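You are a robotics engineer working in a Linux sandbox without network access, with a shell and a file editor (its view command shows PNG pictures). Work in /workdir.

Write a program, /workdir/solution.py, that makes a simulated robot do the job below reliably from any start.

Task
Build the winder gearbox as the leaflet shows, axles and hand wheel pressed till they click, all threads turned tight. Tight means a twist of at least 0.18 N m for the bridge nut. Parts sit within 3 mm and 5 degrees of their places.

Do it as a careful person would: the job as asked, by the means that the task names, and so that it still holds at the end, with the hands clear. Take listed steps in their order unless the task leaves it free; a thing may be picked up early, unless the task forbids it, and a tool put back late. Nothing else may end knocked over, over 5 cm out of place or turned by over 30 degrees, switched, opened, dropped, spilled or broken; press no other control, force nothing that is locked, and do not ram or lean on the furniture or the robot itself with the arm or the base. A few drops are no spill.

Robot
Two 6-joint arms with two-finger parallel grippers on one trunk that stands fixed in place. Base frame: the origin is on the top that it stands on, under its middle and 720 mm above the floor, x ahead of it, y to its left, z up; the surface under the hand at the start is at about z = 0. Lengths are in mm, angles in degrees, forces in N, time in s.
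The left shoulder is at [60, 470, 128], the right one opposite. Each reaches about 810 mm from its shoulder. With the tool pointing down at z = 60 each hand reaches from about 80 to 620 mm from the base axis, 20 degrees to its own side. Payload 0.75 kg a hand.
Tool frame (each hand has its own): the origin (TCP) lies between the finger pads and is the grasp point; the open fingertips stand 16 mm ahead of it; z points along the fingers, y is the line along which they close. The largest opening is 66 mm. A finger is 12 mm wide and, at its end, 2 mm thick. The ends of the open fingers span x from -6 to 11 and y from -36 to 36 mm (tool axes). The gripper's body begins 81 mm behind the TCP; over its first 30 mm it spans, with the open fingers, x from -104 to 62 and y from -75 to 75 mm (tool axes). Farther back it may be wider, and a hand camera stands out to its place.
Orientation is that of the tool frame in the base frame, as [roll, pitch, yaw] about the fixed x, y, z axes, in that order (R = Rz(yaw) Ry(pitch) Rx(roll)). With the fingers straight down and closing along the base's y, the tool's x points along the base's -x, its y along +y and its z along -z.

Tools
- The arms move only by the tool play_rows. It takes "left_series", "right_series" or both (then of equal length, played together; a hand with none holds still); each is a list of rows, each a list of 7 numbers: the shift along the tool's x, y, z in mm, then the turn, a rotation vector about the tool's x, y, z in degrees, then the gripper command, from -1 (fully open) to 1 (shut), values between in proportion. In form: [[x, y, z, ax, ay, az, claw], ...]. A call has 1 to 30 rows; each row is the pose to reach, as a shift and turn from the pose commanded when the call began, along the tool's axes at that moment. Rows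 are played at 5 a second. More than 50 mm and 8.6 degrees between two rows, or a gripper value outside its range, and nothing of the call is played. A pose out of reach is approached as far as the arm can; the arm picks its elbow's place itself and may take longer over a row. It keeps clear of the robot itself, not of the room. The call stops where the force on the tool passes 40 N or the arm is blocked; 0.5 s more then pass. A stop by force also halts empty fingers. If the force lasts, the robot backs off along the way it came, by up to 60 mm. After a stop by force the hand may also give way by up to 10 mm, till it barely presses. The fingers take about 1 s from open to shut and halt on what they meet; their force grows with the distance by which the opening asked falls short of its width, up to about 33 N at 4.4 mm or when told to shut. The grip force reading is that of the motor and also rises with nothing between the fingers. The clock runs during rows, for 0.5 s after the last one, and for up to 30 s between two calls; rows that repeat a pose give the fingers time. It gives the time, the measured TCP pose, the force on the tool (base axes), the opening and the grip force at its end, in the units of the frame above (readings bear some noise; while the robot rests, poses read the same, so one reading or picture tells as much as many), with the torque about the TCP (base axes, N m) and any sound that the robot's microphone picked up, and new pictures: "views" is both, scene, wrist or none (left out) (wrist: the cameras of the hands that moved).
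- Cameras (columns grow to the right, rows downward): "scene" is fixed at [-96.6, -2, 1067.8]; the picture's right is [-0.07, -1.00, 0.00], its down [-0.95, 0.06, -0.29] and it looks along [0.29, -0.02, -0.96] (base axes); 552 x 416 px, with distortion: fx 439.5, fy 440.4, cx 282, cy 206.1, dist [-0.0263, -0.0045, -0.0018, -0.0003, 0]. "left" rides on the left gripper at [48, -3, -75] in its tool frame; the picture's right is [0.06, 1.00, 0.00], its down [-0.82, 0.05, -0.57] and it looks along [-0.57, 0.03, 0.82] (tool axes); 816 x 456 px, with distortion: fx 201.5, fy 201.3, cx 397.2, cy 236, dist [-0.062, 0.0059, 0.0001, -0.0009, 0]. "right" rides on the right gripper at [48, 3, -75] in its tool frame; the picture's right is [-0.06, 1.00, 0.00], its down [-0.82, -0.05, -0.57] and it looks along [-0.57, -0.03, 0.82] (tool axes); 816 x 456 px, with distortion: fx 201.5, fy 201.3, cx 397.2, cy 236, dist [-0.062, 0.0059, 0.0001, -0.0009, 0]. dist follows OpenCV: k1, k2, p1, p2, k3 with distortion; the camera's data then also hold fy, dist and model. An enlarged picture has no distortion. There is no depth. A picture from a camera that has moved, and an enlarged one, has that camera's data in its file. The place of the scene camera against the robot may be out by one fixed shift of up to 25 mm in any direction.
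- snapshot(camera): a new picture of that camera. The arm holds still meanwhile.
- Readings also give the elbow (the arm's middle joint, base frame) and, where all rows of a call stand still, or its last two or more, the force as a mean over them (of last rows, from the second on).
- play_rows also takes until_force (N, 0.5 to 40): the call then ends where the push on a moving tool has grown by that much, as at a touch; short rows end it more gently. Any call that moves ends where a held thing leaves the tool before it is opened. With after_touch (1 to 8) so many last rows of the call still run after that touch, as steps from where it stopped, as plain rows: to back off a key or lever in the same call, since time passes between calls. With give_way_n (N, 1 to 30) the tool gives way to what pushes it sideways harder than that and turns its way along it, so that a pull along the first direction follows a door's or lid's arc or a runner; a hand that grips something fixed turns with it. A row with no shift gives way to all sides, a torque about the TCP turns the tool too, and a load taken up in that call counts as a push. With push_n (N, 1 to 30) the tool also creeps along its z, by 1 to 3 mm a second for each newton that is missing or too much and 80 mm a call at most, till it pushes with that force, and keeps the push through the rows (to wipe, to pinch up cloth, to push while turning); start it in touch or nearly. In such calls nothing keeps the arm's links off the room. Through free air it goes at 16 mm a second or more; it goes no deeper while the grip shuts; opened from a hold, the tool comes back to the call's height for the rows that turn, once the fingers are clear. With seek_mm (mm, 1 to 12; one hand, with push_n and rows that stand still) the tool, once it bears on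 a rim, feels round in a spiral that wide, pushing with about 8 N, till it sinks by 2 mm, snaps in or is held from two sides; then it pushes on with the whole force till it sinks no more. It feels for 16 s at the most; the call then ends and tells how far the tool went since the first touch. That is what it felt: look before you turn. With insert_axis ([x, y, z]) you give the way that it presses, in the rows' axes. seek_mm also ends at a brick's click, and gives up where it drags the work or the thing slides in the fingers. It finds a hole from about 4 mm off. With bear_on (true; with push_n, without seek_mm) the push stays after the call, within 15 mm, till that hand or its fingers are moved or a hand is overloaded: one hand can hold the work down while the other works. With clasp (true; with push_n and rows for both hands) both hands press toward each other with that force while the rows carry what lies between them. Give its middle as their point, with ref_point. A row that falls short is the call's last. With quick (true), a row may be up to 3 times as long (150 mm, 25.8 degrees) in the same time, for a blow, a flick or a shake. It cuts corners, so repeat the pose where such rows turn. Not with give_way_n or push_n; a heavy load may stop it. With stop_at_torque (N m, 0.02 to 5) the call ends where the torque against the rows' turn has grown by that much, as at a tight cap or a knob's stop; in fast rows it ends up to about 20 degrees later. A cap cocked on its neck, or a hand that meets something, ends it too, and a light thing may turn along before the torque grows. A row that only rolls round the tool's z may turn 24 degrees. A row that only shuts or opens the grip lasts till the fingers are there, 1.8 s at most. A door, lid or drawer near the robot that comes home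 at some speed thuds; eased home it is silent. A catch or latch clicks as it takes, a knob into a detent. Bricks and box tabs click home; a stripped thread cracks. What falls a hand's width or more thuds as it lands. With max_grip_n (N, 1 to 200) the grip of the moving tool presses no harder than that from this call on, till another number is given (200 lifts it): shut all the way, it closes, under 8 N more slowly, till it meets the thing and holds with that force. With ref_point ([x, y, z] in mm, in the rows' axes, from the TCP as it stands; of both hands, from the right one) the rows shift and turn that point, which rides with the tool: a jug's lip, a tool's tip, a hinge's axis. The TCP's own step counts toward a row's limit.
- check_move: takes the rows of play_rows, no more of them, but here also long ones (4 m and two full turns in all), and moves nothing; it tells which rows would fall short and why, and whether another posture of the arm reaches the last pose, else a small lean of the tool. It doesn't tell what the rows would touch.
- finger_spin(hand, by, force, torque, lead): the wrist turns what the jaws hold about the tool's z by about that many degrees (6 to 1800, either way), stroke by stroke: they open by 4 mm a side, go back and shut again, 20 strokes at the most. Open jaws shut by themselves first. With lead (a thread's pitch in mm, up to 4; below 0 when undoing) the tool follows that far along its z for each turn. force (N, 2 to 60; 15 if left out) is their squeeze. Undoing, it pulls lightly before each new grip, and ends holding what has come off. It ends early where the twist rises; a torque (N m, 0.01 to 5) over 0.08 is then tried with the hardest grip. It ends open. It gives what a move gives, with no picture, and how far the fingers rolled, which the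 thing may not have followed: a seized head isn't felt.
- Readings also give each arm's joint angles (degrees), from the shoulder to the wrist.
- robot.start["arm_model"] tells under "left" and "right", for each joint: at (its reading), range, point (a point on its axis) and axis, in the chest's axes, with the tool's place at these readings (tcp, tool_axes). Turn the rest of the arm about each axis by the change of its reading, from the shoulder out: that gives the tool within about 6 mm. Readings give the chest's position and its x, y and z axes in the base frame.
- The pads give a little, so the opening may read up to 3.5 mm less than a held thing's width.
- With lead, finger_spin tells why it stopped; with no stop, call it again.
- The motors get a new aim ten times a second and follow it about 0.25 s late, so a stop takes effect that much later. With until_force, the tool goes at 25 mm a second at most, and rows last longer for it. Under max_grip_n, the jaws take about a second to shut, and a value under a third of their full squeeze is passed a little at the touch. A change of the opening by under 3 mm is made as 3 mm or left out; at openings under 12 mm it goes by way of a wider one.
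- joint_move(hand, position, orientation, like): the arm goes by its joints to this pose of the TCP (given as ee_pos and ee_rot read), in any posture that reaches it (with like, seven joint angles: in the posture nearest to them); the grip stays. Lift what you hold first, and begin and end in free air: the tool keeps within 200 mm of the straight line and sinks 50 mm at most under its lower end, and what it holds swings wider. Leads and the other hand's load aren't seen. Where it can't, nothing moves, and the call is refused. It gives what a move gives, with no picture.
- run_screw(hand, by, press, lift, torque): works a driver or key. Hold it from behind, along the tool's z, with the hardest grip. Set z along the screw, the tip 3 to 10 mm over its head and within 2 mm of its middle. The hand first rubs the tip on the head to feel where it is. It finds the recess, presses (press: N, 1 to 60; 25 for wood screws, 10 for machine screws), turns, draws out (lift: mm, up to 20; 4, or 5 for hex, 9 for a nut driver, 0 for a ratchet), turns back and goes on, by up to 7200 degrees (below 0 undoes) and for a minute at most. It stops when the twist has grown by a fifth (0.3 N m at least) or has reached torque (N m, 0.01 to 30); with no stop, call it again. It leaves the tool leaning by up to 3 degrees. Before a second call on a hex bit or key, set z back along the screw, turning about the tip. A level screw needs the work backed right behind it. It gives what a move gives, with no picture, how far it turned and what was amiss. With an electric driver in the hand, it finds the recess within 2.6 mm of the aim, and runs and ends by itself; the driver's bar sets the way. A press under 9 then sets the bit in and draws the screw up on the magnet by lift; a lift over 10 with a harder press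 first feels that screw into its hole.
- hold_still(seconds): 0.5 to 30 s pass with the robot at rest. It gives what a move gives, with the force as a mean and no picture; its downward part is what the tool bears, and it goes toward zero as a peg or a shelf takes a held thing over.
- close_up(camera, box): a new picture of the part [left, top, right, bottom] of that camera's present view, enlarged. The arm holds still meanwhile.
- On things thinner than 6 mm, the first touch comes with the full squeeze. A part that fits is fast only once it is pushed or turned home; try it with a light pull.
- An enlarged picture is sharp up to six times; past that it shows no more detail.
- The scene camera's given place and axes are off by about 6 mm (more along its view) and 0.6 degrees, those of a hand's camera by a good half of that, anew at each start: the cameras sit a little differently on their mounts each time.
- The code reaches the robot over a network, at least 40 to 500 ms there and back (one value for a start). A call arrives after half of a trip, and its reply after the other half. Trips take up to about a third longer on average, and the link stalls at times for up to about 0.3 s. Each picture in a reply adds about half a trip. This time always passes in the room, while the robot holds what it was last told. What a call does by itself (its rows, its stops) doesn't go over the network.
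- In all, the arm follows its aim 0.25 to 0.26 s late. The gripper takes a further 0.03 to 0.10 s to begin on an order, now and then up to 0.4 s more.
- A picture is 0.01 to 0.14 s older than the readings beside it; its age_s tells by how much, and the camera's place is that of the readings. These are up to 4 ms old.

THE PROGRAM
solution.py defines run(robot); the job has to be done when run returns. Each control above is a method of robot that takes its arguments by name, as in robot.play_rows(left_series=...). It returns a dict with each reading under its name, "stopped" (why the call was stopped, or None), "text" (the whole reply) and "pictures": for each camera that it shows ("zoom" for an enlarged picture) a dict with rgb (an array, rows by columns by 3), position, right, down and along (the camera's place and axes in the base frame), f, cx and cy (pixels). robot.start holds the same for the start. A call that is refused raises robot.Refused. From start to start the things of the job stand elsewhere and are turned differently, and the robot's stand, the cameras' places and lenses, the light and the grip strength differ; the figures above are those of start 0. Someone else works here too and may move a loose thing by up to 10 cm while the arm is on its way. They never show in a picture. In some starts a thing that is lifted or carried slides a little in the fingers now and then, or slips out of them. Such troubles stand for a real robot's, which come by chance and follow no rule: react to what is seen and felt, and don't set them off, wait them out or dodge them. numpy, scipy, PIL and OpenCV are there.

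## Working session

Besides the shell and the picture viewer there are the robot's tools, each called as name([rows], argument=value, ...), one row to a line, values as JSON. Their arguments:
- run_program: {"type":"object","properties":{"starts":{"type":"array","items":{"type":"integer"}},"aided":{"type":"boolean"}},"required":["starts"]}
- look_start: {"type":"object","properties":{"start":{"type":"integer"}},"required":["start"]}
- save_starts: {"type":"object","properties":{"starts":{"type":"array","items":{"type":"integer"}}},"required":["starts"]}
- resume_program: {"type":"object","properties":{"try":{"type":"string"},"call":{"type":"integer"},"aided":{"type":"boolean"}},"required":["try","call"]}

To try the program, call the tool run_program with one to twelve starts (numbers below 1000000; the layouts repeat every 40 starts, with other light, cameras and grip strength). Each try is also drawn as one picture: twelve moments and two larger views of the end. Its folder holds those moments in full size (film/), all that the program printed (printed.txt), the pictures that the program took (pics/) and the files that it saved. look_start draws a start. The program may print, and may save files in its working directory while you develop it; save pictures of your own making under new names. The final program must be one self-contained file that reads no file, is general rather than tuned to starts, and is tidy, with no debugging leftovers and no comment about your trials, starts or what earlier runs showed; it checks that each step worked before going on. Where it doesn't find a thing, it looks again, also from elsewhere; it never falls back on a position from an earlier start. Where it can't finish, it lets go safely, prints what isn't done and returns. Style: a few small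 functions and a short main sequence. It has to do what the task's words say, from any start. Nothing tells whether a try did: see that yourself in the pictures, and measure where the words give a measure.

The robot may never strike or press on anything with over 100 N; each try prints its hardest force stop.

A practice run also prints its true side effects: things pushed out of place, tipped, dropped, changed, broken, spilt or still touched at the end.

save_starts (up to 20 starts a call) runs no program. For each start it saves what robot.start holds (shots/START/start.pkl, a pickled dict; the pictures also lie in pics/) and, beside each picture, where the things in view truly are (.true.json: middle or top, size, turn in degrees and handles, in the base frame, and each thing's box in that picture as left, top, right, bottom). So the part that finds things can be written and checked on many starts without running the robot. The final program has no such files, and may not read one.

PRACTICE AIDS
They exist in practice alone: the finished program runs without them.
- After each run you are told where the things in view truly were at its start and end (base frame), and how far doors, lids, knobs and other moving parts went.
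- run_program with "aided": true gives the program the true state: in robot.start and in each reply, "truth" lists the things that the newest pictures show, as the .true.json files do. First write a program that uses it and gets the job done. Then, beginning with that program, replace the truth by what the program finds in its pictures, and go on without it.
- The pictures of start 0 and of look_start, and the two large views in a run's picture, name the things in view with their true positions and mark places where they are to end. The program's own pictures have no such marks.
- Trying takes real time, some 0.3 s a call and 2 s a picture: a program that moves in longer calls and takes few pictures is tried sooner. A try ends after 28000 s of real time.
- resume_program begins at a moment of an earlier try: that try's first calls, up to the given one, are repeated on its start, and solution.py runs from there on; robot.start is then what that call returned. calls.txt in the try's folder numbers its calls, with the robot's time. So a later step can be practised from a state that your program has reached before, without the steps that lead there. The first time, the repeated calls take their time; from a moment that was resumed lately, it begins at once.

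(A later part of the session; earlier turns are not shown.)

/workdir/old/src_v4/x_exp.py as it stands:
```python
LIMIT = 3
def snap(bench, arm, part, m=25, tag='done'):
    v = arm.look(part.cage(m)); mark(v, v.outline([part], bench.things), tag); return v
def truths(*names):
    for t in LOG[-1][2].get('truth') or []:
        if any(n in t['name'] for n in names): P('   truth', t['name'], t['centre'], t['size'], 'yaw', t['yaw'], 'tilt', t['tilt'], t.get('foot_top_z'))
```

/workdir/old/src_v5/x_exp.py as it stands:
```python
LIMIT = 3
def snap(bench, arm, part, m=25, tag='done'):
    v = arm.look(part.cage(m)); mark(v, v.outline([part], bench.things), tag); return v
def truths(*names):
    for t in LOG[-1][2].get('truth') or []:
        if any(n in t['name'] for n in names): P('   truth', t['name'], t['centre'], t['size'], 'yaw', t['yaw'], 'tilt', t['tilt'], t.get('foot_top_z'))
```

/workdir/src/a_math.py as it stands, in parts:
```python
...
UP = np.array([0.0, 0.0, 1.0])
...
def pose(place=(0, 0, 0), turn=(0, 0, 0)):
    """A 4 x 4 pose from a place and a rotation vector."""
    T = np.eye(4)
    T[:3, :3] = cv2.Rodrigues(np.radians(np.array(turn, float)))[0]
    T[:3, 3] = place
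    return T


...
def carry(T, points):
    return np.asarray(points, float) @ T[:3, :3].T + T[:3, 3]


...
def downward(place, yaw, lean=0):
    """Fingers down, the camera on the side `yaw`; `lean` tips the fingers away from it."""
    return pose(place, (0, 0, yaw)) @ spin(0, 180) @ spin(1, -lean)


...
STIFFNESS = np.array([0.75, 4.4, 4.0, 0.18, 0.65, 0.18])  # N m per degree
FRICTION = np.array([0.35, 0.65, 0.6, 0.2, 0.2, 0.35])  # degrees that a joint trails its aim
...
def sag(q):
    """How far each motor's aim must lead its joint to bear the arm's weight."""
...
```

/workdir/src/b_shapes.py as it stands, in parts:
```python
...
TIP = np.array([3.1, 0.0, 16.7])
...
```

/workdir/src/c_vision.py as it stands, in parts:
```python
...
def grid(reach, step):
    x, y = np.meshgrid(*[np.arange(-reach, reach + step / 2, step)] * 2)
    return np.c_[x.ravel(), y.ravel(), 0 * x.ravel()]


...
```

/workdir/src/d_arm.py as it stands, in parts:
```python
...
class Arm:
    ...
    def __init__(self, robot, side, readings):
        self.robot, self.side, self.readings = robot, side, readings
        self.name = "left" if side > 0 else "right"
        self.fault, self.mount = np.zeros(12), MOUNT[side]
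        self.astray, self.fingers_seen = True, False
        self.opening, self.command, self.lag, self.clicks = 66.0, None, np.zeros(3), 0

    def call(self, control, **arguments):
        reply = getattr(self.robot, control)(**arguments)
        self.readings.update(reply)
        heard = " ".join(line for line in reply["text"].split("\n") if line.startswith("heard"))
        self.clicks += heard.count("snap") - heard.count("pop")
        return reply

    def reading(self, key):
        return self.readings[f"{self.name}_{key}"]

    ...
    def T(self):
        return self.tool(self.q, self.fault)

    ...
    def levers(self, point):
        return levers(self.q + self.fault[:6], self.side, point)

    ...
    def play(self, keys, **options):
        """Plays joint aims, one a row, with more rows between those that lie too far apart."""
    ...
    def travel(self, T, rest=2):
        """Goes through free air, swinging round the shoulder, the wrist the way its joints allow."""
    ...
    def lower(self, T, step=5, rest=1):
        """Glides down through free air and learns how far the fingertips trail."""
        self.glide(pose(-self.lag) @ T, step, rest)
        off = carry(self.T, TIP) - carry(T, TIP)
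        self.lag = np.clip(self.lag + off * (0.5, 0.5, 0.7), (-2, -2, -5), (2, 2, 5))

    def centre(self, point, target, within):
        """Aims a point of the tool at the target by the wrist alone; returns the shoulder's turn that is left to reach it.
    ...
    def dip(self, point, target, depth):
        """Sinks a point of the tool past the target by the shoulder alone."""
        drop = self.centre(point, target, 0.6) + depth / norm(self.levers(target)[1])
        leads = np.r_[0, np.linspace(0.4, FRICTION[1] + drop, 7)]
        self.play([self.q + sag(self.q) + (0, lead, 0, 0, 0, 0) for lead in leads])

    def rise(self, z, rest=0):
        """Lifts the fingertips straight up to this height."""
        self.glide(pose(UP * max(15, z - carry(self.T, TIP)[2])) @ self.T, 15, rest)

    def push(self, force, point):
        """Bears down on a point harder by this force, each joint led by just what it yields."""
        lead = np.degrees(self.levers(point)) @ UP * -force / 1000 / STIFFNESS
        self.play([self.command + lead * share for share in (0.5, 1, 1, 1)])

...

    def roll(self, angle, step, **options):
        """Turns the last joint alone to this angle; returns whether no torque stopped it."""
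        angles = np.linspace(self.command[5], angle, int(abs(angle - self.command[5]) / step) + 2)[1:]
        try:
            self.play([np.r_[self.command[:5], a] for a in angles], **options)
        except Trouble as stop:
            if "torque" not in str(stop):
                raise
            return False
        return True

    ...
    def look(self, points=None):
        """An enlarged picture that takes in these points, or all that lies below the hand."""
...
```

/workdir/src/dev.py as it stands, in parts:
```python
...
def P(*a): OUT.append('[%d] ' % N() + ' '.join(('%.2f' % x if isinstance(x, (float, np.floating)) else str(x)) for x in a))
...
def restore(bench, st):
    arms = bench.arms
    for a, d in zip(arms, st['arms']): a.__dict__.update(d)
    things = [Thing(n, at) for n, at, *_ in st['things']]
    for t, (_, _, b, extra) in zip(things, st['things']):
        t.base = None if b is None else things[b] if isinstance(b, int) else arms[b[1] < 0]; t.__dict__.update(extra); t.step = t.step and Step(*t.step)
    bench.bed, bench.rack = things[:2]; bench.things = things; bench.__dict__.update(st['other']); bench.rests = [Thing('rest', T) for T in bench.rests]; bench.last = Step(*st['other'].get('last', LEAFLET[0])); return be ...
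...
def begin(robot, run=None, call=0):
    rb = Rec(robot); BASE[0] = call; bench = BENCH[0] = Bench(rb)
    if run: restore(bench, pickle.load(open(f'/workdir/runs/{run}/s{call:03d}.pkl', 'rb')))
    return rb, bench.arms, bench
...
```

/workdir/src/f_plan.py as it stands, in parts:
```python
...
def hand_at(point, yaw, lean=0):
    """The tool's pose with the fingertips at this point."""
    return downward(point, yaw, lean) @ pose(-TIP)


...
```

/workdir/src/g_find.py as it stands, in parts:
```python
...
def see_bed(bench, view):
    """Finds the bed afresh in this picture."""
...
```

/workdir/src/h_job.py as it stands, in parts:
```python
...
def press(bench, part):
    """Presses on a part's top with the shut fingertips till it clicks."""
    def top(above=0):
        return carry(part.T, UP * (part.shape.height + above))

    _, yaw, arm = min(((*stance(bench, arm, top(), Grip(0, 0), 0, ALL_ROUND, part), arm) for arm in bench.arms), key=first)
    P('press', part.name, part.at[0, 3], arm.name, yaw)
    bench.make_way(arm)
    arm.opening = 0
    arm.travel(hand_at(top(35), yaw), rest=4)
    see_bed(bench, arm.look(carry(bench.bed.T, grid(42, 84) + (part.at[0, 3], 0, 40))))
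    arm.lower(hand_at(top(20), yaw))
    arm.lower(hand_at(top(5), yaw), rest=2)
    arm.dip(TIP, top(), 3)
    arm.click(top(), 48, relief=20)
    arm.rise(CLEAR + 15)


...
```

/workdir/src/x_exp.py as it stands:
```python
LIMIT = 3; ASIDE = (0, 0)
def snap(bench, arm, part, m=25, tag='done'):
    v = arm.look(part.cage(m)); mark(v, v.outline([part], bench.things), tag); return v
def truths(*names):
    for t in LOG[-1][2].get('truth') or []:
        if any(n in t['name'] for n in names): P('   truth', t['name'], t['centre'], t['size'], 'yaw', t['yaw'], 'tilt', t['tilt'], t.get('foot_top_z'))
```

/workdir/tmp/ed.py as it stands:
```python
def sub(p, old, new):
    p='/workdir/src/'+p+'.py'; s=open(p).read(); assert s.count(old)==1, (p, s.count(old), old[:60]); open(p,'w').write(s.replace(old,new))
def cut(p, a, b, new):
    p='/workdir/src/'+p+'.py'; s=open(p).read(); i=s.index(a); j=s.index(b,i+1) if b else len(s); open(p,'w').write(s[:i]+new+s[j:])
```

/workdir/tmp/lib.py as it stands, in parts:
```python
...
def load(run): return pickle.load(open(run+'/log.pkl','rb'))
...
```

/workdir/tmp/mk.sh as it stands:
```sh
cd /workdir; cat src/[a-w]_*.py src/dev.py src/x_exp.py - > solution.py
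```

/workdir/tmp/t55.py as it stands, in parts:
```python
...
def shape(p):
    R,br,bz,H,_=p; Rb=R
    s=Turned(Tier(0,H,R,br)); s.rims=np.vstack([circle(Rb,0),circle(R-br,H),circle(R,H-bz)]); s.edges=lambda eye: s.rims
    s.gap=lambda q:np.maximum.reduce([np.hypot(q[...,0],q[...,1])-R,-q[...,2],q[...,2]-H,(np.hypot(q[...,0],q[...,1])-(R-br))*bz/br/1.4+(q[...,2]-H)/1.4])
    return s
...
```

```bash
cd /workdir; python3 - <<'EOF'
import pickle
L=pickle.load(open('runs/044_start12/log.pkl','rb'))
for n in range(794,816):
    c,k,r=L[n-750]
    if 'left_ft_force' in r: print(n,c,r['time'],r['left_ee_pos'],r['left_ee_rot'],r['left_ft_force'],r['left_moment'],r['left_gripper_width'],[l for l in r['text'].split('\n') if l.startswith('heard')])
print(L[807-750][2]['text'])
EOF
ls runs/044_start12 runs/044_start12/pics | head -80; cat runs/044_start12/printed.txt | tail -30
```

```text
794 play_rows 1453.1 [198.0, 117.9, 109.8] [-178.9, 0.7, 106.1] [1.5, -5.1, -0.3] [-0.1, -0.02, 0.07] 40.3 []
795 play_rows 1454.9 [198.1, 117.8, 109.7] [-178.9, 0.8, 106.1] [-1.2, 2.5, -0.3] [-0.1, -0.06, 0.0] 45.2 []
796 play_rows 1455.7 [198.2, 117.6, 109.8] [-178.9, 0.8, 106.1] [0.4, 1.2, -2.3] [-0.08, -0.02, 0.0] 45.2 []
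797 play_rows 1457.1 [198.2, 117.5, 109.9] [-178.9, 0.9, 106.1] [-0.4, 0.5, -1.6] [0.0, 0.04, 0.02] 57.4 []
798 play_rows 1458.7 [198.6, 117.3, 129.9] [-178.9, 1.3, 106.0] [0.3, -1.8, -4.7] [-0.08, -0.01, -0.04] 57.4 []
801 play_rows 1461.2 [197.3, 119.4, 138.8] [-178.8, -0.1, 105.9] [-0.7, -0.1, -5.0] [-0.13, 0.0, 0.03] 0.0 []
803 play_rows 1463.4 [199.0, 116.0, 126.9] [-178.8, 0.4, 105.9] [0.4, -1.2, 4.6] [0.08, 0.01, 0.16] 0.0 []
804 play_rows 1465.0 [197.7, 117.3, 112.1] [-178.9, 0.4, 105.9] [1.6, -0.5, 3.0] [0.09, 0.04, -0.1] 0.0 []
805 play_rows 1467.2 [198.1, 116.4, 108.1] [-178.8, -0.1, 105.9] [-1.8, 6.3, 5.0] [-0.04, -0.05, -0.05] 0.0 []
806 play_rows 1468.5 [198.3, 115.9, 108.0] [-178.8, -0.2, 105.9] [-0.8, 2.2, 9.2] [0.06, -0.02, 0.0] 0.0 []
807 play_rows 1470.0 [198.3, 115.8, 108.1] [-178.8, -0.1, 105.9] [0.0, -0.1, 14.8] [0.03, 0.04, -0.01] 0.0 ['heard: pop']
808 play_rows 1471.4 [198.0, 116.1, 106.9] [-178.8, -0.4, 105.9] [-1.5, 3.6, 17.0] [0.09, 0.02, -0.04] 0.0 ['heard: snap']
809 play_rows 1472.8 [198.2, 115.8, 106.9] [-178.8, -0.2, 105.9] [0.2, -2.4, 22.7] [0.3, 0.05, -0.06] 0.0 []
810 play_rows 1474.2 [198.1, 115.8, 106.8] [-178.8, -0.2, 105.9] [-0.3, 1.7, 23.2] [-0.07, -0.1, -0.08] 0.0 []
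811 play_rows 1475.6 [198.1, 115.8, 106.8] [-178.8, -0.2, 105.9] [-0.5, 0.2, 30.8] [0.11, 0.0, 0.01] 0.0 []
812 play_rows 1477.0 [198.1, 115.8, 106.8] [-178.8, -0.1, 105.9] [2.0, -1.7, 33.7] [0.19, 0.01, -0.04] 0.0 []
813 play_rows 1478.4 [201.0, 111.8, 115.3] [-178.9, 0.5, 106.0] [-0.6, -2.5, -4.7] [0.01, -0.04, 0.17] 0.0 []
814 play_rows 1479.2 [201.8, 110.1, 131.9] [-178.9, 0.7, 105.9] [-0.2, -1.3, -4.2] [-0.09, 0.0, 0.08] 0.0 []
time: 1470.0
left_ee_pos: [198.3, 115.8, 108.1]
left_ee_rot: [-178.8, -0.1, 105.9]
left_ft_force: [0.0, -0.1, 14.8]
left_mean force: [0.76, -1.78, 15.46]
left_moment: [0.03, 0.04, -0.01]
left_gripper_width: 0.0
left_finger_force: 24.8
left_joint angles: [68.1, 8.2, 0.0, 103.1, 1.3, 69.0, -6.5]
left_elbow: [97.8, 376.1, 417.0]
right_ee_pos: [256.9, -473.5, 228.3]
right_ee_rot: [-178.1, 2.1, 178.0]
right_ft_force: [0.9, 1.0, -0.2]
right_mean force: [0.78, 0.58, -0.23]
right_moment: [0.02, -0.02, -0.06]
right_gripper_width: 52.5
right_finger_force: 0.0
right_joint angles: [0.9, -32.2, 0.0, 119.5, -2.0, 90.8, 2.9]
right_elbow: [-49.1, -472.1, 413.9]
left joints allow a turn about the tool's z of: [160.0, -180.0]
chest position: [-0.0, 0.1, 128.1]
chest axes: [[1.0, 0.0, 0.0001], [0.0, 1.0, 0.0001], [-0.0001, -0.0001, 1.0]]
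heard: pop
runs/044_start12:
calls.txt
film
film.png
gl.pkl
log.pkl
m754_locate.jpg
m756_locate.jpg
m763_held.jpg
m771_locate.jpg
m773_locate.jpg
m780_held.jpg
m780_see_bed.jpg
m782_held.jpg
m782_see_bed.jpg
m799_seated.jpg
m799_see_bed.jpg
m800_done.jpg
m802_see_bed.jpg
m815_done.jpg
out.txt
pics
printed.txt
s777.pkl
s815.pkl
solution.py
views.pkl

runs/044_start12/pics:
814_zoom.json
814_zoom.png
818_zoom.json
818_zoom.png
820_zoom.json
820_zoom.png
827_zoom.json
827_zoom.png
835_zoom.json
835_zoom.png
837_zoom.json
837_zoom.png
844_zoom.json
844_zoom.png
846_zoom.json
846_zoom.png
864_zoom.json
864_zoom.png
865_zoom.json
865_zoom.png
867_zoom.json
867_zoom.png
880_zoom.json
880_zoom.png
```

View /workdir/start0/pics/000_scene.png

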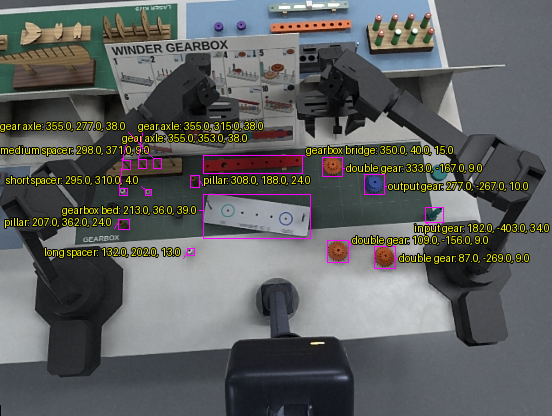

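```bash
cd /workdir; cp -r src old/src_v6; cat tmp/ed.py; python3 - <<'EOF'
exec(open('tmp/ed.py').read())
cut('d_arm','    def push(self, force, point):','    def roll(self','''    def bear(self, point, shoulder, friction):
        """Joint aims that go with this aim of the shoulder, and the force with which they bear down on a point.

        The other joints are led by just what they would yield, so that they stay stuck and drag nothing aside."""
        aims, per_newton = self.q + sag(self.q), np.degrees(self.levers(point)) @ UP / -1000 / STIFFNESS
        force = max(0, (shoulder - friction - aims[1]) / per_newton[1])
        aims += force * per_newton
        aims[1] = shoulder
        return aims, force

    def click(self, point, most):
        """Bears down ever harder till it snaps, then takes the load off and lifts a little."""
        snaps, force = self.snaps, 0
        shoulder = max(self.command[1], (self.q + sag(self.q))[1] + FRICTION[1])
        while self.snaps == snaps and force < most and self.reading("ft_force")[2] < 33:
            shoulder += 0.35
            aims, force = self.bear(point, shoulder, FRICTION[1])
            q0 = self.q
            self.play([aims] * 3)
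            P('  bear', force, self.q - q0, self.reading('ft_force'), self.reading('moment'), carry(self.T, TIP) - point)
        P('click', self.snaps - snaps, force, self.reading('ft_force'), carry(self.T, TIP) - point)

    def ease(self, point):
        """Takes the load off the way it came, and lifts by the shoulder alone."""
        start, end = self.command[1] - 2 * FRICTION[1], (self.q + sag(self.q))[1] - FRICTION[1] - 1
        q0 = self.q
        self.play([self.bear(point, shoulder, -FRICTION[1])[0] for shoulder in np.linspace(start, end, 8)])
        P('  ease', self.q - q0, self.reading('ft_force'), carry(self.T, TIP) - point)

    def push(self, force, point):
        """Bears down on a point harder by this force, each joint led by just what it yields."""
        lead = np.degrees(self.levers(point)) @ UP * -force / 1000 / STIFFNESS
        self.play([self.command + lead * share for share in (0.5, 1, 1, 1)])

''')
sub('d_arm','''self.opening, self.command, self.lag, self.clicks = 66.0, None, np.zeros(3), 0''','''self.opening, self.command, self.lag, self.snaps, self.pops = 66.0, None, np.zeros(3), 0, 0''')
sub('d_arm','''        self.clicks += heard.count("snap") - heard.count("pop")
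        return reply
''','''        self.snaps, self.pops = self.snaps + heard.count("snap"), self.pops + heard.count("pop")
        return reply

    @property
    def clicks(self):
        return self.snaps - self.pops
''')
sub('h_job','''    arm.dip(TIP, top(), 3)
    arm.click(top(), 48, relief=20)
''','''    arm.centre(TIP, top(), 0.6)
    arm.click(top(), 44)
    arm.ease(top())
''')
sub('dev','''    for a, d in zip(arms, st['arms']): a.__dict__.update(d)''','''    for a, d in zip(arms, st['arms']):
        if 'clicks' in d: d['snaps'] = d.pop('clicks')
        a.__dict__.update(d)''')
EOF
cat > tmp/press.sh <<'XEOF'
sh /workdir/tmp/mk.sh <<EOF
@guarded
def run(robot):
    rb, arms, bench = begin(robot, '044_start12', 815); BASE[0] = 800
    arm, part = arms[0], bench.things[-1]
    arm.astray = True
    def top(above=0): return carry(part.T, UP * (part.shape.height + above))
    yaw = 105
    arm.opening = 0
    arm.travel(hand_at(top(35), yaw), rest=4)
    see_bed(bench, arm.look(carry(bench.bed.T, grid(42, 84) + (part.at[0, 3], 0, 40))))
    for off in $1:
        off = np.r_[off, 0]
        P('OFFSET', off)
        arm.lower(hand_at(top(20) + off, yaw))
        arm.lower(hand_at(top(6) + off, yaw), rest=2)
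        arm.centre(TIP, top() + off, 0.6)
        arm.click(top(), 28)
        arm.ease(top())
        if arm.pops: break
    arm.rise(130)
EOF
XEOF
sh tmp/press.sh "[(0,0),(0,0),(1.5,0),(-1.5,0),(0,1.5),(0,-1.5),(3,0),(-3,0),(0,3),(0,-3),(6,0),(-6,0),(0,6),(0,-6)]"; python3 -c "import solution"
```

```text
def sub(p, old, new):
    p='/workdir/src/'+p+'.py'; s=open(p).read(); assert s.count(old)==1, (p, s.count(old), old[:60]); open(p,'w').write(s.replace(old,new))
def cut(p, a, b, new):
    p='/workdir/src/'+p+'.py'; s=open(p).read(); i=s.index(a); j=s.index(b,i+1) if b else len(s); open(p,'w').write(s[:i]+new+s[j:])
```

resume_program(try="044_start12", call=800)

```text
start 12: the program ran to its end; ended at 1525 s after 53 calls; force stops 0; side effects: none; picture: runs/045_start12/film.png
truly, at the start (base frame, mm): gearbox bed middle [203.0, 41.0, 39.0], turned -93.0 degrees; short spacer middle [227.0, 352.0, 4.0], turned -31.0 degrees; medium spacer middle [185.0, 319.0, 9.0], turned -103.0 degrees; long spacer middle [279.0, 286.0, 13.0], turned -163.0 degrees; input gear middle [115.0, -162.0, 34.0], turned 7.0 degrees; double gear middle [256.0, -194.0, 9.0], turned -90.0 degrees; double gear middle [341.0, -147.0, 9.0], turned 163.0 degrees; double gear middle [92.0, -233.0, 9.0], turned 129.0 degrees; output gear middle [296.0, -334.0, 10.0], turned 96.0 degrees; pillar middle [255.0, 319.0, 24.0], turned 118.0 degrees; pillar middle [125.0, 371.0, 24.0], turned 141.0 degrees; gearbox bridge middle [319.0, 32.0, 15.0], turned -74.0 degrees; gear axle middle [336.0, 380.0, 38.0], turned -90.0 degrees; gear axle middle [336.0, 342.0, 38.0], turned -90.0 degrees; gear axle middle [336.0, 304.0, 38.0], turned -90.0 degrees; gear axle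 middle [335.0, 266.0, 38.0], turned -90.0 degrees
truly, at the end (base frame, mm): gearbox bed middle [196.0, 51.0, 39.0], turned -93.0 degrees; long spacer middle [192.0, -22.0, 29.0], turned 166.0 degrees; input gear middle [201.0, 123.0, 50.0], turned -5.0 degrees; double gear middle [196.0, 51.0, 33.0], turned -72.0 degrees; double gear middle [198.0, 87.0, 25.0], turned -167.0 degrees; double gear middle [194.0, 15.0, 42.0], turned 122.0 degrees; output gear middle [192.0, -22.0, 53.0], turned 142.0 degrees; pillar middle [203.0, 166.0, 40.0], turned 89.0 degrees; pillar middle [189.0, -64.0, 40.0], turned -87.0 degrees; gearbox bridge middle [196.0, 51.0, 67.0], turned -94.0 degrees; gear axle middle [198.0, 87.0, 38.0], turned -121.0 degrees; gear axle middle [196.0, 51.0, 38.0], turned -120.0 degrees; gear axle middle [194.0, 14.0, 38.0], turned -115.0 degrees; gear axle middle [192.0, -22.0, 38.0], turned -113.0 degrees; bridge nut middle [203.0, 166.0, 77.0], turned -17.0 degrees; bridge nut middle [189.0, -64.0, 77.0], turned 48.0 degrees
```

```bash
cd /workdir; cut -c1-200 runs/045_start12/out.txt
```

```text
[803]   fit see_bed 292 0.83 [-0.05  0.2   0.1   0.08]
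[803]   bed 0.90
[803] OFFSET [0 0 0]
[805]   centre [ 0.16 -0.44]
[806]   bear 4.14 [-0.04  0.26  0.09  0.01 -0.26 -0.04] [0.1, 1.6, 1.6] [0.0, 0.01, -0.06] [-0.24 -0.49  3.64]
[807]   bear 5.14 [ 0.02  0.45 -0.03  0.03 -0.12  0.01] [-1.9, 2.6, 2.0] [-0.1, -0.01, -0.05] [ 0.13 -0.71  0.88]
[808]   bear 4.00 [-0.01  0.02 -0.01 -0.   -0.01 -0.01] [0.1, 2.0, 5.6] [0.09, 0.07, -0.05] [ 0.13 -0.81  0.79]
[809]   bear 7.87 [ 0.02  0.01  0.02 -0.01 -0.13  0.02] [0.4, 0.7, 9.7] [0.11, 0.03, -0.05] [ 0.33 -1.14  0.58]
[810]   bear 11.84 [-0.01 -0.02  0.05 -0.01 -0.13  0.  ] [-0.6, 0.6, 15.5] [0.25, 0.09, -0.01] [ 0.33 -1.37  0.47]
[811]   bear 16.23 [ 0.01  0.04 -0.02  0.01  0.07 -0.  ] [-2.4, 4.4, 17.7] [0.02, -0.04, 0.04] [ 0.32 -1.14  0.28]
[812] heard: snap
[812]   bear 19.87 [ 0.01  0.11 -0.02  0.01  0.02  0.  ] [0.1, 1.0, 20.2] [0.08, 0.04, 0.0] [ 0.42 -1.11 -0.31]
[812] click 1 19.87 [0.1, 1.0, 20.2] [ 0.42 -1.11 -0.31]
[813]   ease [-0.07 -1.29  0.09  0.09  0.08 -0.1 ] [1.2, -4.6, -2.0] [ 0.28 -1.12  7.67]
[813] OFFSET [0 0 0]
[815]   centre [-0.43 -2.36]
[816]   centre [-0.48 -0.43]
[817]   centre [1.13 0.57]
[818]   centre [-0.71  0.72]
[819]   centre [ 0.84 -0.98]
[820]   centre [-1.06  0.61]
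[821]   centre [0.67 0.3 ]
[822]   centre [0.59 0.08]
[823]   bear 4.14 [ 0.01  0.11  0.03  0.01 -0.05  0.01] [-0.1, -0.9, 2.6] [0.09, 0.03, 0.07] [-0.3  -0.49  3.01]
[824]   bear 6.95 [ 0.06  0.55 -0.03 -0.04  0.09  0.07] [-0.8, 0.9, 3.6] [0.0, 0.01, 0.0] [-0.27  0.09 -0.43]
[825]   bear 4.57 [0. 0. 0. 0. 0. 0.] [-1.1, 0.4, 5.7] [0.18, 0.06, 0.05] [-0.27  0.09 -0.43]
[826]   bear 8.70 [-0.01  0.11 -0.13  0.03  0.22 -0.02] [-2.4, 6.2, 8.1] [-0.04, -0.03, 0.04] [-0.28  0.24 -0.51]
[827]   bear 11.53 [-0.01  0.16 -0.22  0.03  0.26 -0.02] [-3.1, 4.1, 12.2] [0.02, -0.08, -0.02] [-0.19  0.1  -0.49]
[828]   bear 13.80 [-0.01  0.02 -0.02  0.    0.01 -0.01] [-2.1, 3.1, 16.3] [0.15, -0.01, 0.07] [-0.19 -0.   -0.49]
[829]   bear 17.74 [ 0.    0.01  0.01 -0.   -0.02  0.  ] [-0.7, 0.4, 21.1] [0.37, 0.03, 0.03] [-0.19 -0.   -0.59]
[830]   bear 21.80 [ 0.01 -0.02  0.02 -0.   -0.01  0.01] [-3.1, 5.7, 21.5] [0.02, -0.14, -0.01] [-0.19  0.1  -0.59]
[831]   bear 26.13 [-0.01  0.02 -0.01 -0.   -0.01 -0.01] [-0.2, -1.2, 28.1] [0.24, -0.02, 0.0] [-0.19 -0.   -0.69]
[832]   bear 29.99 [ 0.05  0.02 -0.03 -0.11  0.02  0.09] [-1.7, 1.8, 33.2] [0.28, -0.04, 0.04] [-0.22 -0.1  -0.7 ]
[832] click 0 29.99 [-1.7, 1.8, 33.2] [-0.22 -0.1  -0.7 ]
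[833]   ease [-0.09 -1.15  0.19  0.12  0.13 -0.14] [0.1, -1.6, -4.6] [-0.68  0.67  5.82]
[833] OFFSET [1.5 0.  0. ]
[835]   centre [-0.27 -0.53]
[836]   centre [-0.46  0.63]
[837]   centre [-0.42  0.72]
[838]   centre [ 0.67 -1.75]
[839]   centre [ 0.96 -1.06]
[840]   centre [-1.57  2.12]
[841]   centre [ 0.18 -0.05]
[842]   bear 4.14 [ 0.07  0.28  0.01 -0.1  -0.18  0.11] [-0.9, -1.0, 2.8] [0.1, 0.09, 0.07] [ 1.75 -0.88  4.17]
[843]   bear 4.98 [-0.06  0.59  0.13  0.08 -0.04 -0.09] [-1.9, 5.2, 1.4] [-0.12, -0.02, -0.02] [ 1.31  0.03 -0.35]
[844]   bear 2.05 [ 0.    0.04 -0.03 -0.01 -0.11  0.01] [-0.3, 2.8, 4.6] [0.12, 0.06, -0.01] [ 1.51 -0.5  -0.46]
[845]   bear 5.72 [ 0.   -0.06  0.04 -0.01 -0.08  0.01] [-1.2, 2.4, 10.0] [0.13, 0.02, 0.05] [ 1.51 -0.63 -0.27]
[846]   bear 10.54 [ 0.01  0.01 -0.01 -0.    0.    0.01] [-0.5, 1.0, 14.4] [0.15, -0.01, 0.05] [ 1.61 -0.63 -0.27]
[847]   bear 14.60 [ 0.    0.01  0.01 -0.   -0.02  0.  ] [-1.9, 1.9, 17.2] [0.17, 0.01, 0.04] [ 1.61 -0.63 -0.37]
[848] heard: pop
[848]   bear 18.66 [-0.01  0.02 -0.02  0.    0.01 -0.01] [0.1, 0.0, 24.0] [0.36, 0.08, 0.07] [ 1.61 -0.73 -0.37]
[849]   bear 22.61 [0. 0. 0. 0. 0. 0.] [0.6, -0.9, 26.9] [0.4, 0.09, 0.05] [ 1.61 -0.73 -0.37]
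[850]   bear 26.75 [ 0.01 -0.02  0.02 -0.   -0.01  0.01] [-2.5, 2.4, 26.0] [0.04, -0.11, 0.03] [ 1.61 -0.63 -0.37]
[851]   bear 31.07 [-0.11  0.01  0.    0.21 -0.04 -0.09] [-0.8, 0.7, 33.9] [0.4, 0.01, -0.03] [ 1.68 -0.72 -0.46]
[851] click 0 31.07 [-0.8, 0.7, 33.9] [ 1.68 -0.72 -0.46]
[852]   ease [ 0.05 -1.29  0.01 -0.04  0.08  0.06] [1.7, -6.1, -1.9] [ 2.01 -1.07  7.91]
[853] ===== end t 1525.00
```

```bash
cd /workdir; cat > tmp/press.sh <<'XEOF'
sh /workdir/tmp/mk.sh <<EOF
@guarded
def run(robot):
    rb, arms, bench = begin(robot, '044_start12', 815); BASE[0] = 800
    arm, part = arms[0], bench.things[-1]
    arm.astray = True
    def top(above=0): return carry(part.T, UP * (part.shape.height + above))
    yaw, lean, E = 105, ${2:-3.5}, TIP + (${3:-5}, 0, 0)
    def at(p): return downward(p, yaw, lean) @ pose(-E)
    arm.opening = 0
    arm.travel(at(top(35)), rest=4)
    see_bed(bench, arm.look(carry(bench.bed.T, grid(42, 84) + (part.at[0, 3], 0, 40))))
    H = downward((0, 0, 0), yaw)
    for off in $1:
        off = H[:3, :3] @ np.r_[off, 0]
        arm.lower(at(top(20) + off))
        arm.lower(at(top(6) + off), rest=2)
        arm.centre(E, top() + off, 0.6)
        arm.click(top() + off, 21)
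        P('RES', (carry(arm.T, E) - top()) @ H[:3, :3], 'tilt', np.degrees(arm.T[2, :2]), arm.reading('ft_force'), arm.pops)
        arm.ease(top() + off)
        if arm.pops: break
    arm.rise(130)
EOF
XEOF
sh tmp/press.sh "[(d,0) for d in (0,0,1.5,3,4.5,6,8,10,12)]"
```

```text
(no output)
```

resume_program(try="044_start12", call=800)

```text
start 12: the program ran to its end; ended at 1547 s after 68 calls; force stops 0; side effects: none; picture: runs/046_start12/film.png
truly, at the start (base frame, mm): gearbox bed middle [203.0, 41.0, 39.0], turned -93.0 degrees; short spacer middle [227.0, 352.0, 4.0], turned -31.0 degrees; medium spacer middle [185.0, 319.0, 9.0], turned -103.0 degrees; long spacer middle [279.0, 286.0, 13.0], turned -163.0 degrees; input gear middle [115.0, -162.0, 34.0], turned 7.0 degrees; double gear middle [256.0, -194.0, 9.0], turned -90.0 degrees; double gear middle [341.0, -147.0, 9.0], turned 163.0 degrees; double gear middle [92.0, -233.0, 9.0], turned 129.0 degrees; output gear middle [296.0, -334.0, 10.0], turned 96.0 degrees; pillar middle [255.0, 319.0, 24.0], turned 118.0 degrees; pillar middle [125.0, 371.0, 24.0], turned 141.0 degrees; gearbox bridge middle [319.0, 32.0, 15.0], turned -74.0 degrees; gear axle middle [336.0, 380.0, 38.0], turned -90.0 degrees; gear axle middle [336.0, 342.0, 38.0], turned -90.0 degrees; gear axle middle [336.0, 304.0, 38.0], turned -90.0 degrees; gear axle middle [335.0, 266.0, 38.0], turned -90.0 degrees
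truly, at the end (base frame, mm): gearbox bed middle [196.0, 51.0, 39.0], turned -93.0 degrees; long spacer middle [192.0, -22.0, 29.0], turned 166.0 degrees; input gear middle [200.0, 123.0, 50.0], turned -5.0 degrees; double gear middle [196.0, 51.0, 33.0], turned -72.0 degrees; double gear middle [198.0, 87.0, 25.0], turned -167.0 degrees; double gear middle [194.0, 15.0, 42.0], turned 122.0 degrees; output gear middle [192.0, -22.0, 53.0], turned 142.0 degrees; pillar middle [189.0, -64.0, 40.0], turned -87.0 degrees; gearbox bridge middle [196.0, 51.0, 67.0], turned -94.0 degrees; gear axle middle [198.0, 87.0, 38.0], turned -121.0 degrees; bridge nut middle [203.0, 166.0, 77.0], turned -17.0 degrees; bridge nut middle [189.0, -64.0, 77.0], turned 48.0 degrees; hand wheel middle [200.0, 123.0, 83.0], turned 119.0 degrees; bridge rest middle [319.0, 32.0, 6.0], turned -74.0 degrees; axle holder middle [336.0, 307.0, 12.0], turned -90.0 degrees; leaflet middle [489.0, 125.0, 133.0], turned -90.0 degrees
```

```bash
cd /workdir; grep -E -A1 "RES|heard|Error" runs/046_start12/out.txt | grep -v ease | cut -c1-200; sh tmp/press.sh "[(-d,0) for d in (0.5,1.5,3,4.5,6,8,10,12)]"
```

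```text
[819] heard: snap
[819]   bear 14.68 [ 0.01  0.1   0.01  0.01 -0.01  0.01] [-1.6, 3.9, 16.4] [0.08, -0.02, 0.02] [ 3.22 -6.07 -0.09]
--
[819] RES [-1.7   1.55  0.36] tilt [-3.1   0.58] [-1.6, 3.9, 16.4] 0
--
[830] RES [-0.04 -0.37  0.66] tilt [-2.69 -0.22] [-1.5, 1.4, 23.9] 0
--
[842] RES [0.88 0.34 0.71] tilt [-3.2   0.37] [-0.7, 1.1, 23.4] 0
--
[855] RES [ 2.99 -0.1   0.53] tilt [-3.1  -0.02] [-1.7, 4.0, 23.9] 0
--
[866] RES [ 5.8  -0.23  0.6 ] tilt [-2.89 -0.03] [-0.3, 2.9, 25.3] 0
[867] heard: pop
```

resume_program(try="044_start12", call=800)

```text
start 12: the program ran to its end; ended at 1521 s after 50 calls; force stops 0; side effects: none; picture: runs/047_start12/film.png
truly, at the start (base frame, mm): gearbox bed middle [203.0, 41.0, 39.0], turned -93.0 degrees; short spacer middle [227.0, 352.0, 4.0], turned -31.0 degrees; medium spacer middle [185.0, 319.0, 9.0], turned -103.0 degrees; long spacer middle [279.0, 286.0, 13.0], turned -163.0 degrees; input gear middle [115.0, -162.0, 34.0], turned 7.0 degrees; double gear middle [256.0, -194.0, 9.0], turned -90.0 degrees; double gear middle [341.0, -147.0, 9.0], turned 163.0 degrees; double gear middle [92.0, -233.0, 9.0], turned 129.0 degrees; output gear middle [296.0, -334.0, 10.0], turned 96.0 degrees; pillar middle [255.0, 319.0, 24.0], turned 118.0 degrees; pillar middle [125.0, 371.0, 24.0], turned 141.0 degrees; gearbox bridge middle [319.0, 32.0, 15.0], turned -74.0 degrees; gear axle middle [336.0, 380.0, 38.0], turned -90.0 degrees; gear axle middle [336.0, 342.0, 38.0], turned -90.0 degrees; gear axle middle [336.0, 304.0, 38.0], turned -90.0 degrees; gear axle middle [335.0, 266.0, 38.0], turned -90.0 degrees
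truly, at the end (base frame, mm): gearbox bed middle [196.0, 51.0, 39.0], turned -93.0 degrees; long spacer middle [192.0, -22.0, 29.0], turned 166.0 degrees; input gear middle [200.0, 124.0, 50.0], turned -5.0 degrees; double gear middle [196.0, 51.0, 33.0], turned -72.0 degrees; double gear middle [198.0, 87.0, 25.0], turned -167.0 degrees; double gear middle [194.0, 15.0, 42.0], turned 122.0 degrees; output gear middle [192.0, -22.0, 53.0], turned 142.0 degrees; pillar middle [189.0, -64.0, 40.0], turned -87.0 degrees; gearbox bridge middle [196.0, 51.0, 67.0], turned -94.0 degrees; gear axle middle [198.0, 87.0, 38.0], turned -121.0 degrees; bridge nut middle [203.0, 166.0, 77.0], turned -17.0 degrees; bridge nut middle [189.0, -64.0, 77.0], turned 48.0 degrees; hand wheel middle [200.0, 124.0, 83.0], turned 119.0 degrees; bridge rest middle [319.0, 32.0, 6.0], turned -74.0 degrees; axle holder middle [336.0, 307.0, 12.0], turned -90.0 degrees; leaflet middle [489.0, 125.0, 133.0], turned -90.0 degrees
```

```bash
cd /workdir; grep -E -A1 "RES|heard|Error" runs/047_start12/out.txt | grep -v ease | cut -c1-200
```

```text
[815] heard: snap
[815]   bear 17.90 [-0.02  0.18 -0.11  0.03  0.12 -0.03] [-2.3, 4.9, 18.0] [0.07, 0.05, 0.01] [ 0.77 -4.7  -0.19]
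--
[815] RES [-0.25 -0.48  0.38] tilt [-2.2  -0.02] [-2.3, 4.9, 18.0] 0
--
[830] RES [-1.11  0.    0.57] tilt [-3.2  -0.32] [-2.2, 2.1, 21.5] 0
--
[846] heard: pop
[846]   bear 13.54 [0. 0. 0. 0. 0. 0.] [-1.6, 2.4, 16.9] [0.09, -0.05, 0.03] [ 1.15 -5.44 -0.1 ]
--
[848] RES [-3.19 -0.41  0.51] tilt [-3.6  -0.02] [0.2, 1.4, 22.4] 1
```

```bash
cd /workdir; for r in 046 047; do grep -E "bear|ease|heard|RES" runs/${r}_start12/out.txt | sed -E 's/ +/ /g; s/\] \[[^]]*\] \[[^]]*\] \[[^]]*\]$/]/' | cut -c1-90; done
```

```text
[814] bear 4.14 [-0.03 0.32 -0.02 0.03 -0.1 -0.04]
[815] bear 4.51 [ 0.03 0.28 0.14 -0.01 -0.42 0.04]
[816] bear 5.34 [-0.02 0.16 -0.02 0.03 0.06 -0.03]
[817] bear 7.53 [ 0.01 0.04 -0.03 -0.01 -0.11 0.01]
[818] bear 11.18 [-0.01 0.05 -0.01 0. -0.04 -0.01]
[819] heard: snap
[819] bear 14.68 [ 0.01 0.1 0.01 0.01 -0.01 0.01]
[819] RES [-1.7 1.55 0.36] tilt [-3.1 0.58] [-1.6, 3.9, 16.4] 0
[820] ease [ 0. -1.11 -0.02 -0.01 0.12 -0. ] [2.4, -2.2, -4.2] [ 3.34 -6.36 7.31]
[824] bear 4.14 [ 0. 0.39 0.09 -0.05 0.02 0.03]
[825] bear 3.60 [-0.01 0.09 -0.04 0.01 0.05 -0.01]
[826] bear 6.71 [ 0. 0.05 -0.05 0.01 0.1 -0.01]
[827] bear 10.25 [-0.01 0.03 -0.04 0. 0.01 -0.01]
[828] bear 14.01 [ 0.04 0.06 -0.01 -0. -0.04 0.04]
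[829] bear 17.48 [-0.01 -0.02 0.03 0. -0.01 -0.01]
[830] bear 21.88 [ 0.01 0.02 -0.03 -0. 0.01 0.01]
[830] RES [-0.04 -0.37 0.66] tilt [-2.69 -0.22] [-1.5, 1.4, 23.9] 0
[831] ease [ 0.03 -1.14 0.01 -0.05 -0.17 0.05] [1.7, -5.4, -2.3] [ 1.47 -6.14 7.06]
[835] bear 4.15 [-0. 0.38 -0.04 0.04 -0.04 -0.01]
[836] bear 3.79 [-0.02 0.16 0.1 0.01 -0.15 -0.02]
[837] bear 6.07 [ 0.04 0.28 -0.08 -0.09 0. 0.08]
[838] bear 6.84 [ 0. 0.04 -0.05 -0. 0.01 0. ]
[839] bear 10.54 [-0. 0.1 -0.12 0.01 0.12 -0.01]
[840] bear 13.46 [-0.01 -0. 0.06 -0. -0.06 -0.01]
[841] bear 17.62 [-0.01 -0.02 0.02 0.01 0.1 -0.02]
[842] bear 21.99 [ 0.01 0.03 -0.02 -0. -0.01 0.01]
[842] RES [0.88 0.34 0.71] tilt [-3.2 0.37] [-0.7, 1.1, 23.4] 0
[843] ease [-0. -0.89 0.03 0.03 0.15 -0.02] [0.5, -1.9, -5.1] [ 1.76 -5.14 5.21]
[848] bear 4.17 [-0.06 0.45 -0.02 0.04 -0.14 -0.07]
[849] bear 2.91 [ 0. 0.05 -0.04 -0. -0.01 0. ]
[850] bear 6.54 [ 0.01 -0.02 0.02 -0. -0. 0.01]
[851] bear 10.90 [ 0.02 0.18 -0.23 -0.07 0.36 0.05]
[852] bear 12.89 [ 0. 0.05 -0.04 -0. -0.01 0. ]
[853] bear 16.52 [ 0.01 -0.02 0.02 -0. -0.01 0.01]
[854] bear 20.88 [-0.01 0.02 -0.03 0.01 0.11 -0.02]
[855] bear 24.81 [-0.01 0.07 -0.07 0.01 0.1 -0.01]
[855] RES [ 2.99 -0.1 0.53] tilt [-3.1 -0.02] [-1.7, 4.0, 23.9] 0
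[856] ease [ 0.03 -1.1 0.1 -0.02 -0.1 0.04] [1.6, -3.0, -2.6] [ 1.53 -5.28 6.45]
[860] bear 4.19 [ 0.04 0.07 0.12 -0.01 -0.18 0.04]
[861] bear 7.56 [ 0.02 0.31 0.09 -0.05 0.11 0.04]
[862] bear 8.05 [-0. 0.05 -0.05 0.01 0.1 -0.01]
[863] bear 11.65 [-0.01 0.02 -0.02 0. 0. -0.01]
[864] bear 15.64 [-0.01 0.02 -0.02 0. 0. -0.01]
[865] bear 19.64 [ 0.01 -0.02 0.02 -0. -0. 0.01]
[866] bear 24.01 [-0.01 -0.01 0.03 0.01 0.08 -0.02]
[866] RES [ 5.8 -0.23 0.6 ] tilt [-2.89 -0.03] [-0.3, 2.9, 25.3] 0
[867] heard: pop
[867] ease [ 0.05 -1.2 0.14 -0.03 -0.04 0.05] [1.2, -2.4, -3.4] [ 0.94 -3.65 6.75]
[809] bear 4.13 [-0.03 0.23 -0.03 0.01 -0.11 -0.04]
[810] bear 5.50 [ 0. 0.56 0.1 -0.02 0.14 0.01]
[811] bear 2.95 [ 0.01 -0.01 0.05 -0.01 -0.15 0.02]
[812] bear 7.16 [-0.01 0.02 -0.01 0. -0.01 -0.01]
[813] bear 11.02 [-0.01 0.05 -0.02 0. -0.03 -0.01]
[814] bear 14.60 [ 0.01 0.07 -0.04 0.01 0.07 0.01]
[815] heard: snap
[815] bear 17.90 [-0.02 0.18 -0.11 0.03 0.12 -0.03]
[815] RES [-0.25 -0.48 0.38] tilt [-2.2 -0.02] [-2.3, 4.9, 18.0] 0
[816] ease [ 0.05 -1.3 0.08 -0.03 0.02 0.06] [0.4, -4.7, -2.7] [ 1.1 -4.85 7.99]
[824] bear 4.12 [-0.03 0.2 -0.07 0.03 0.07 -0.04]
[825] bear 5.93 [ 0.06 0.24 0.01 -0.07 0.16 0.08]
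[826] bear 7.19 [-0. 0.02 -0. -0.01 -0.12 0.01]
[827] bear 11.08 [ 0.01 0.15 -0.19 0.03 0.24 -0.01]
[828] bear 13.40 [-0.01 0.02 -0.02 0. 0.01 -0.01]
[829] bear 17.33 [ 0.01 -0.03 0.04 -0. -0.01 0.01]
[830] bear 21.83 [0. 0. 0. 0. 0. 0.]
[830] RES [-1.11 0. 0.57] tilt [-3.2 -0.32] [-2.2, 2.1, 21.5] 0
[831] ease [-0.01 -1.06 0.12 0.01 0.04 -0.02] [0.2, -1.7, -4.8] [ 1.14 -4.3 6.12]
[842] bear 4.10 [-0. 0.11 0.2 0. -0.31 -0.1 ]
[843] bear 6.86 [ 0.05 0.47 0.07 -0.07 -0.13 0.09]
[844] bear 5.38 [-0.01 0.02 -0.02 0. 0.01 -0.01]
[845] bear 9.29 [ 0.01 -0.01 0.04 -0.01 -0.13 0.02]
[846] heard: pop
[846] bear 13.54 [0. 0. 0. 0. 0. 0.]
[847] bear 17.65 [-0. 0. -0.01 0.01 0.11 -0.01]
[848] bear 21.70 [-0.01 0. 0.02 0. -0.02 -0.01]
[848] RES [-3.19 -0.41 0.51] tilt [-3.6 -0.02] [0.2, 1.4, 22.4] 1
[849] ease [ 0.01 -1.26 0.2 0.01 0.15 -0.01] [-0.7, -1.1, -4.7] [ 0.67 -4.16 7.11]
```

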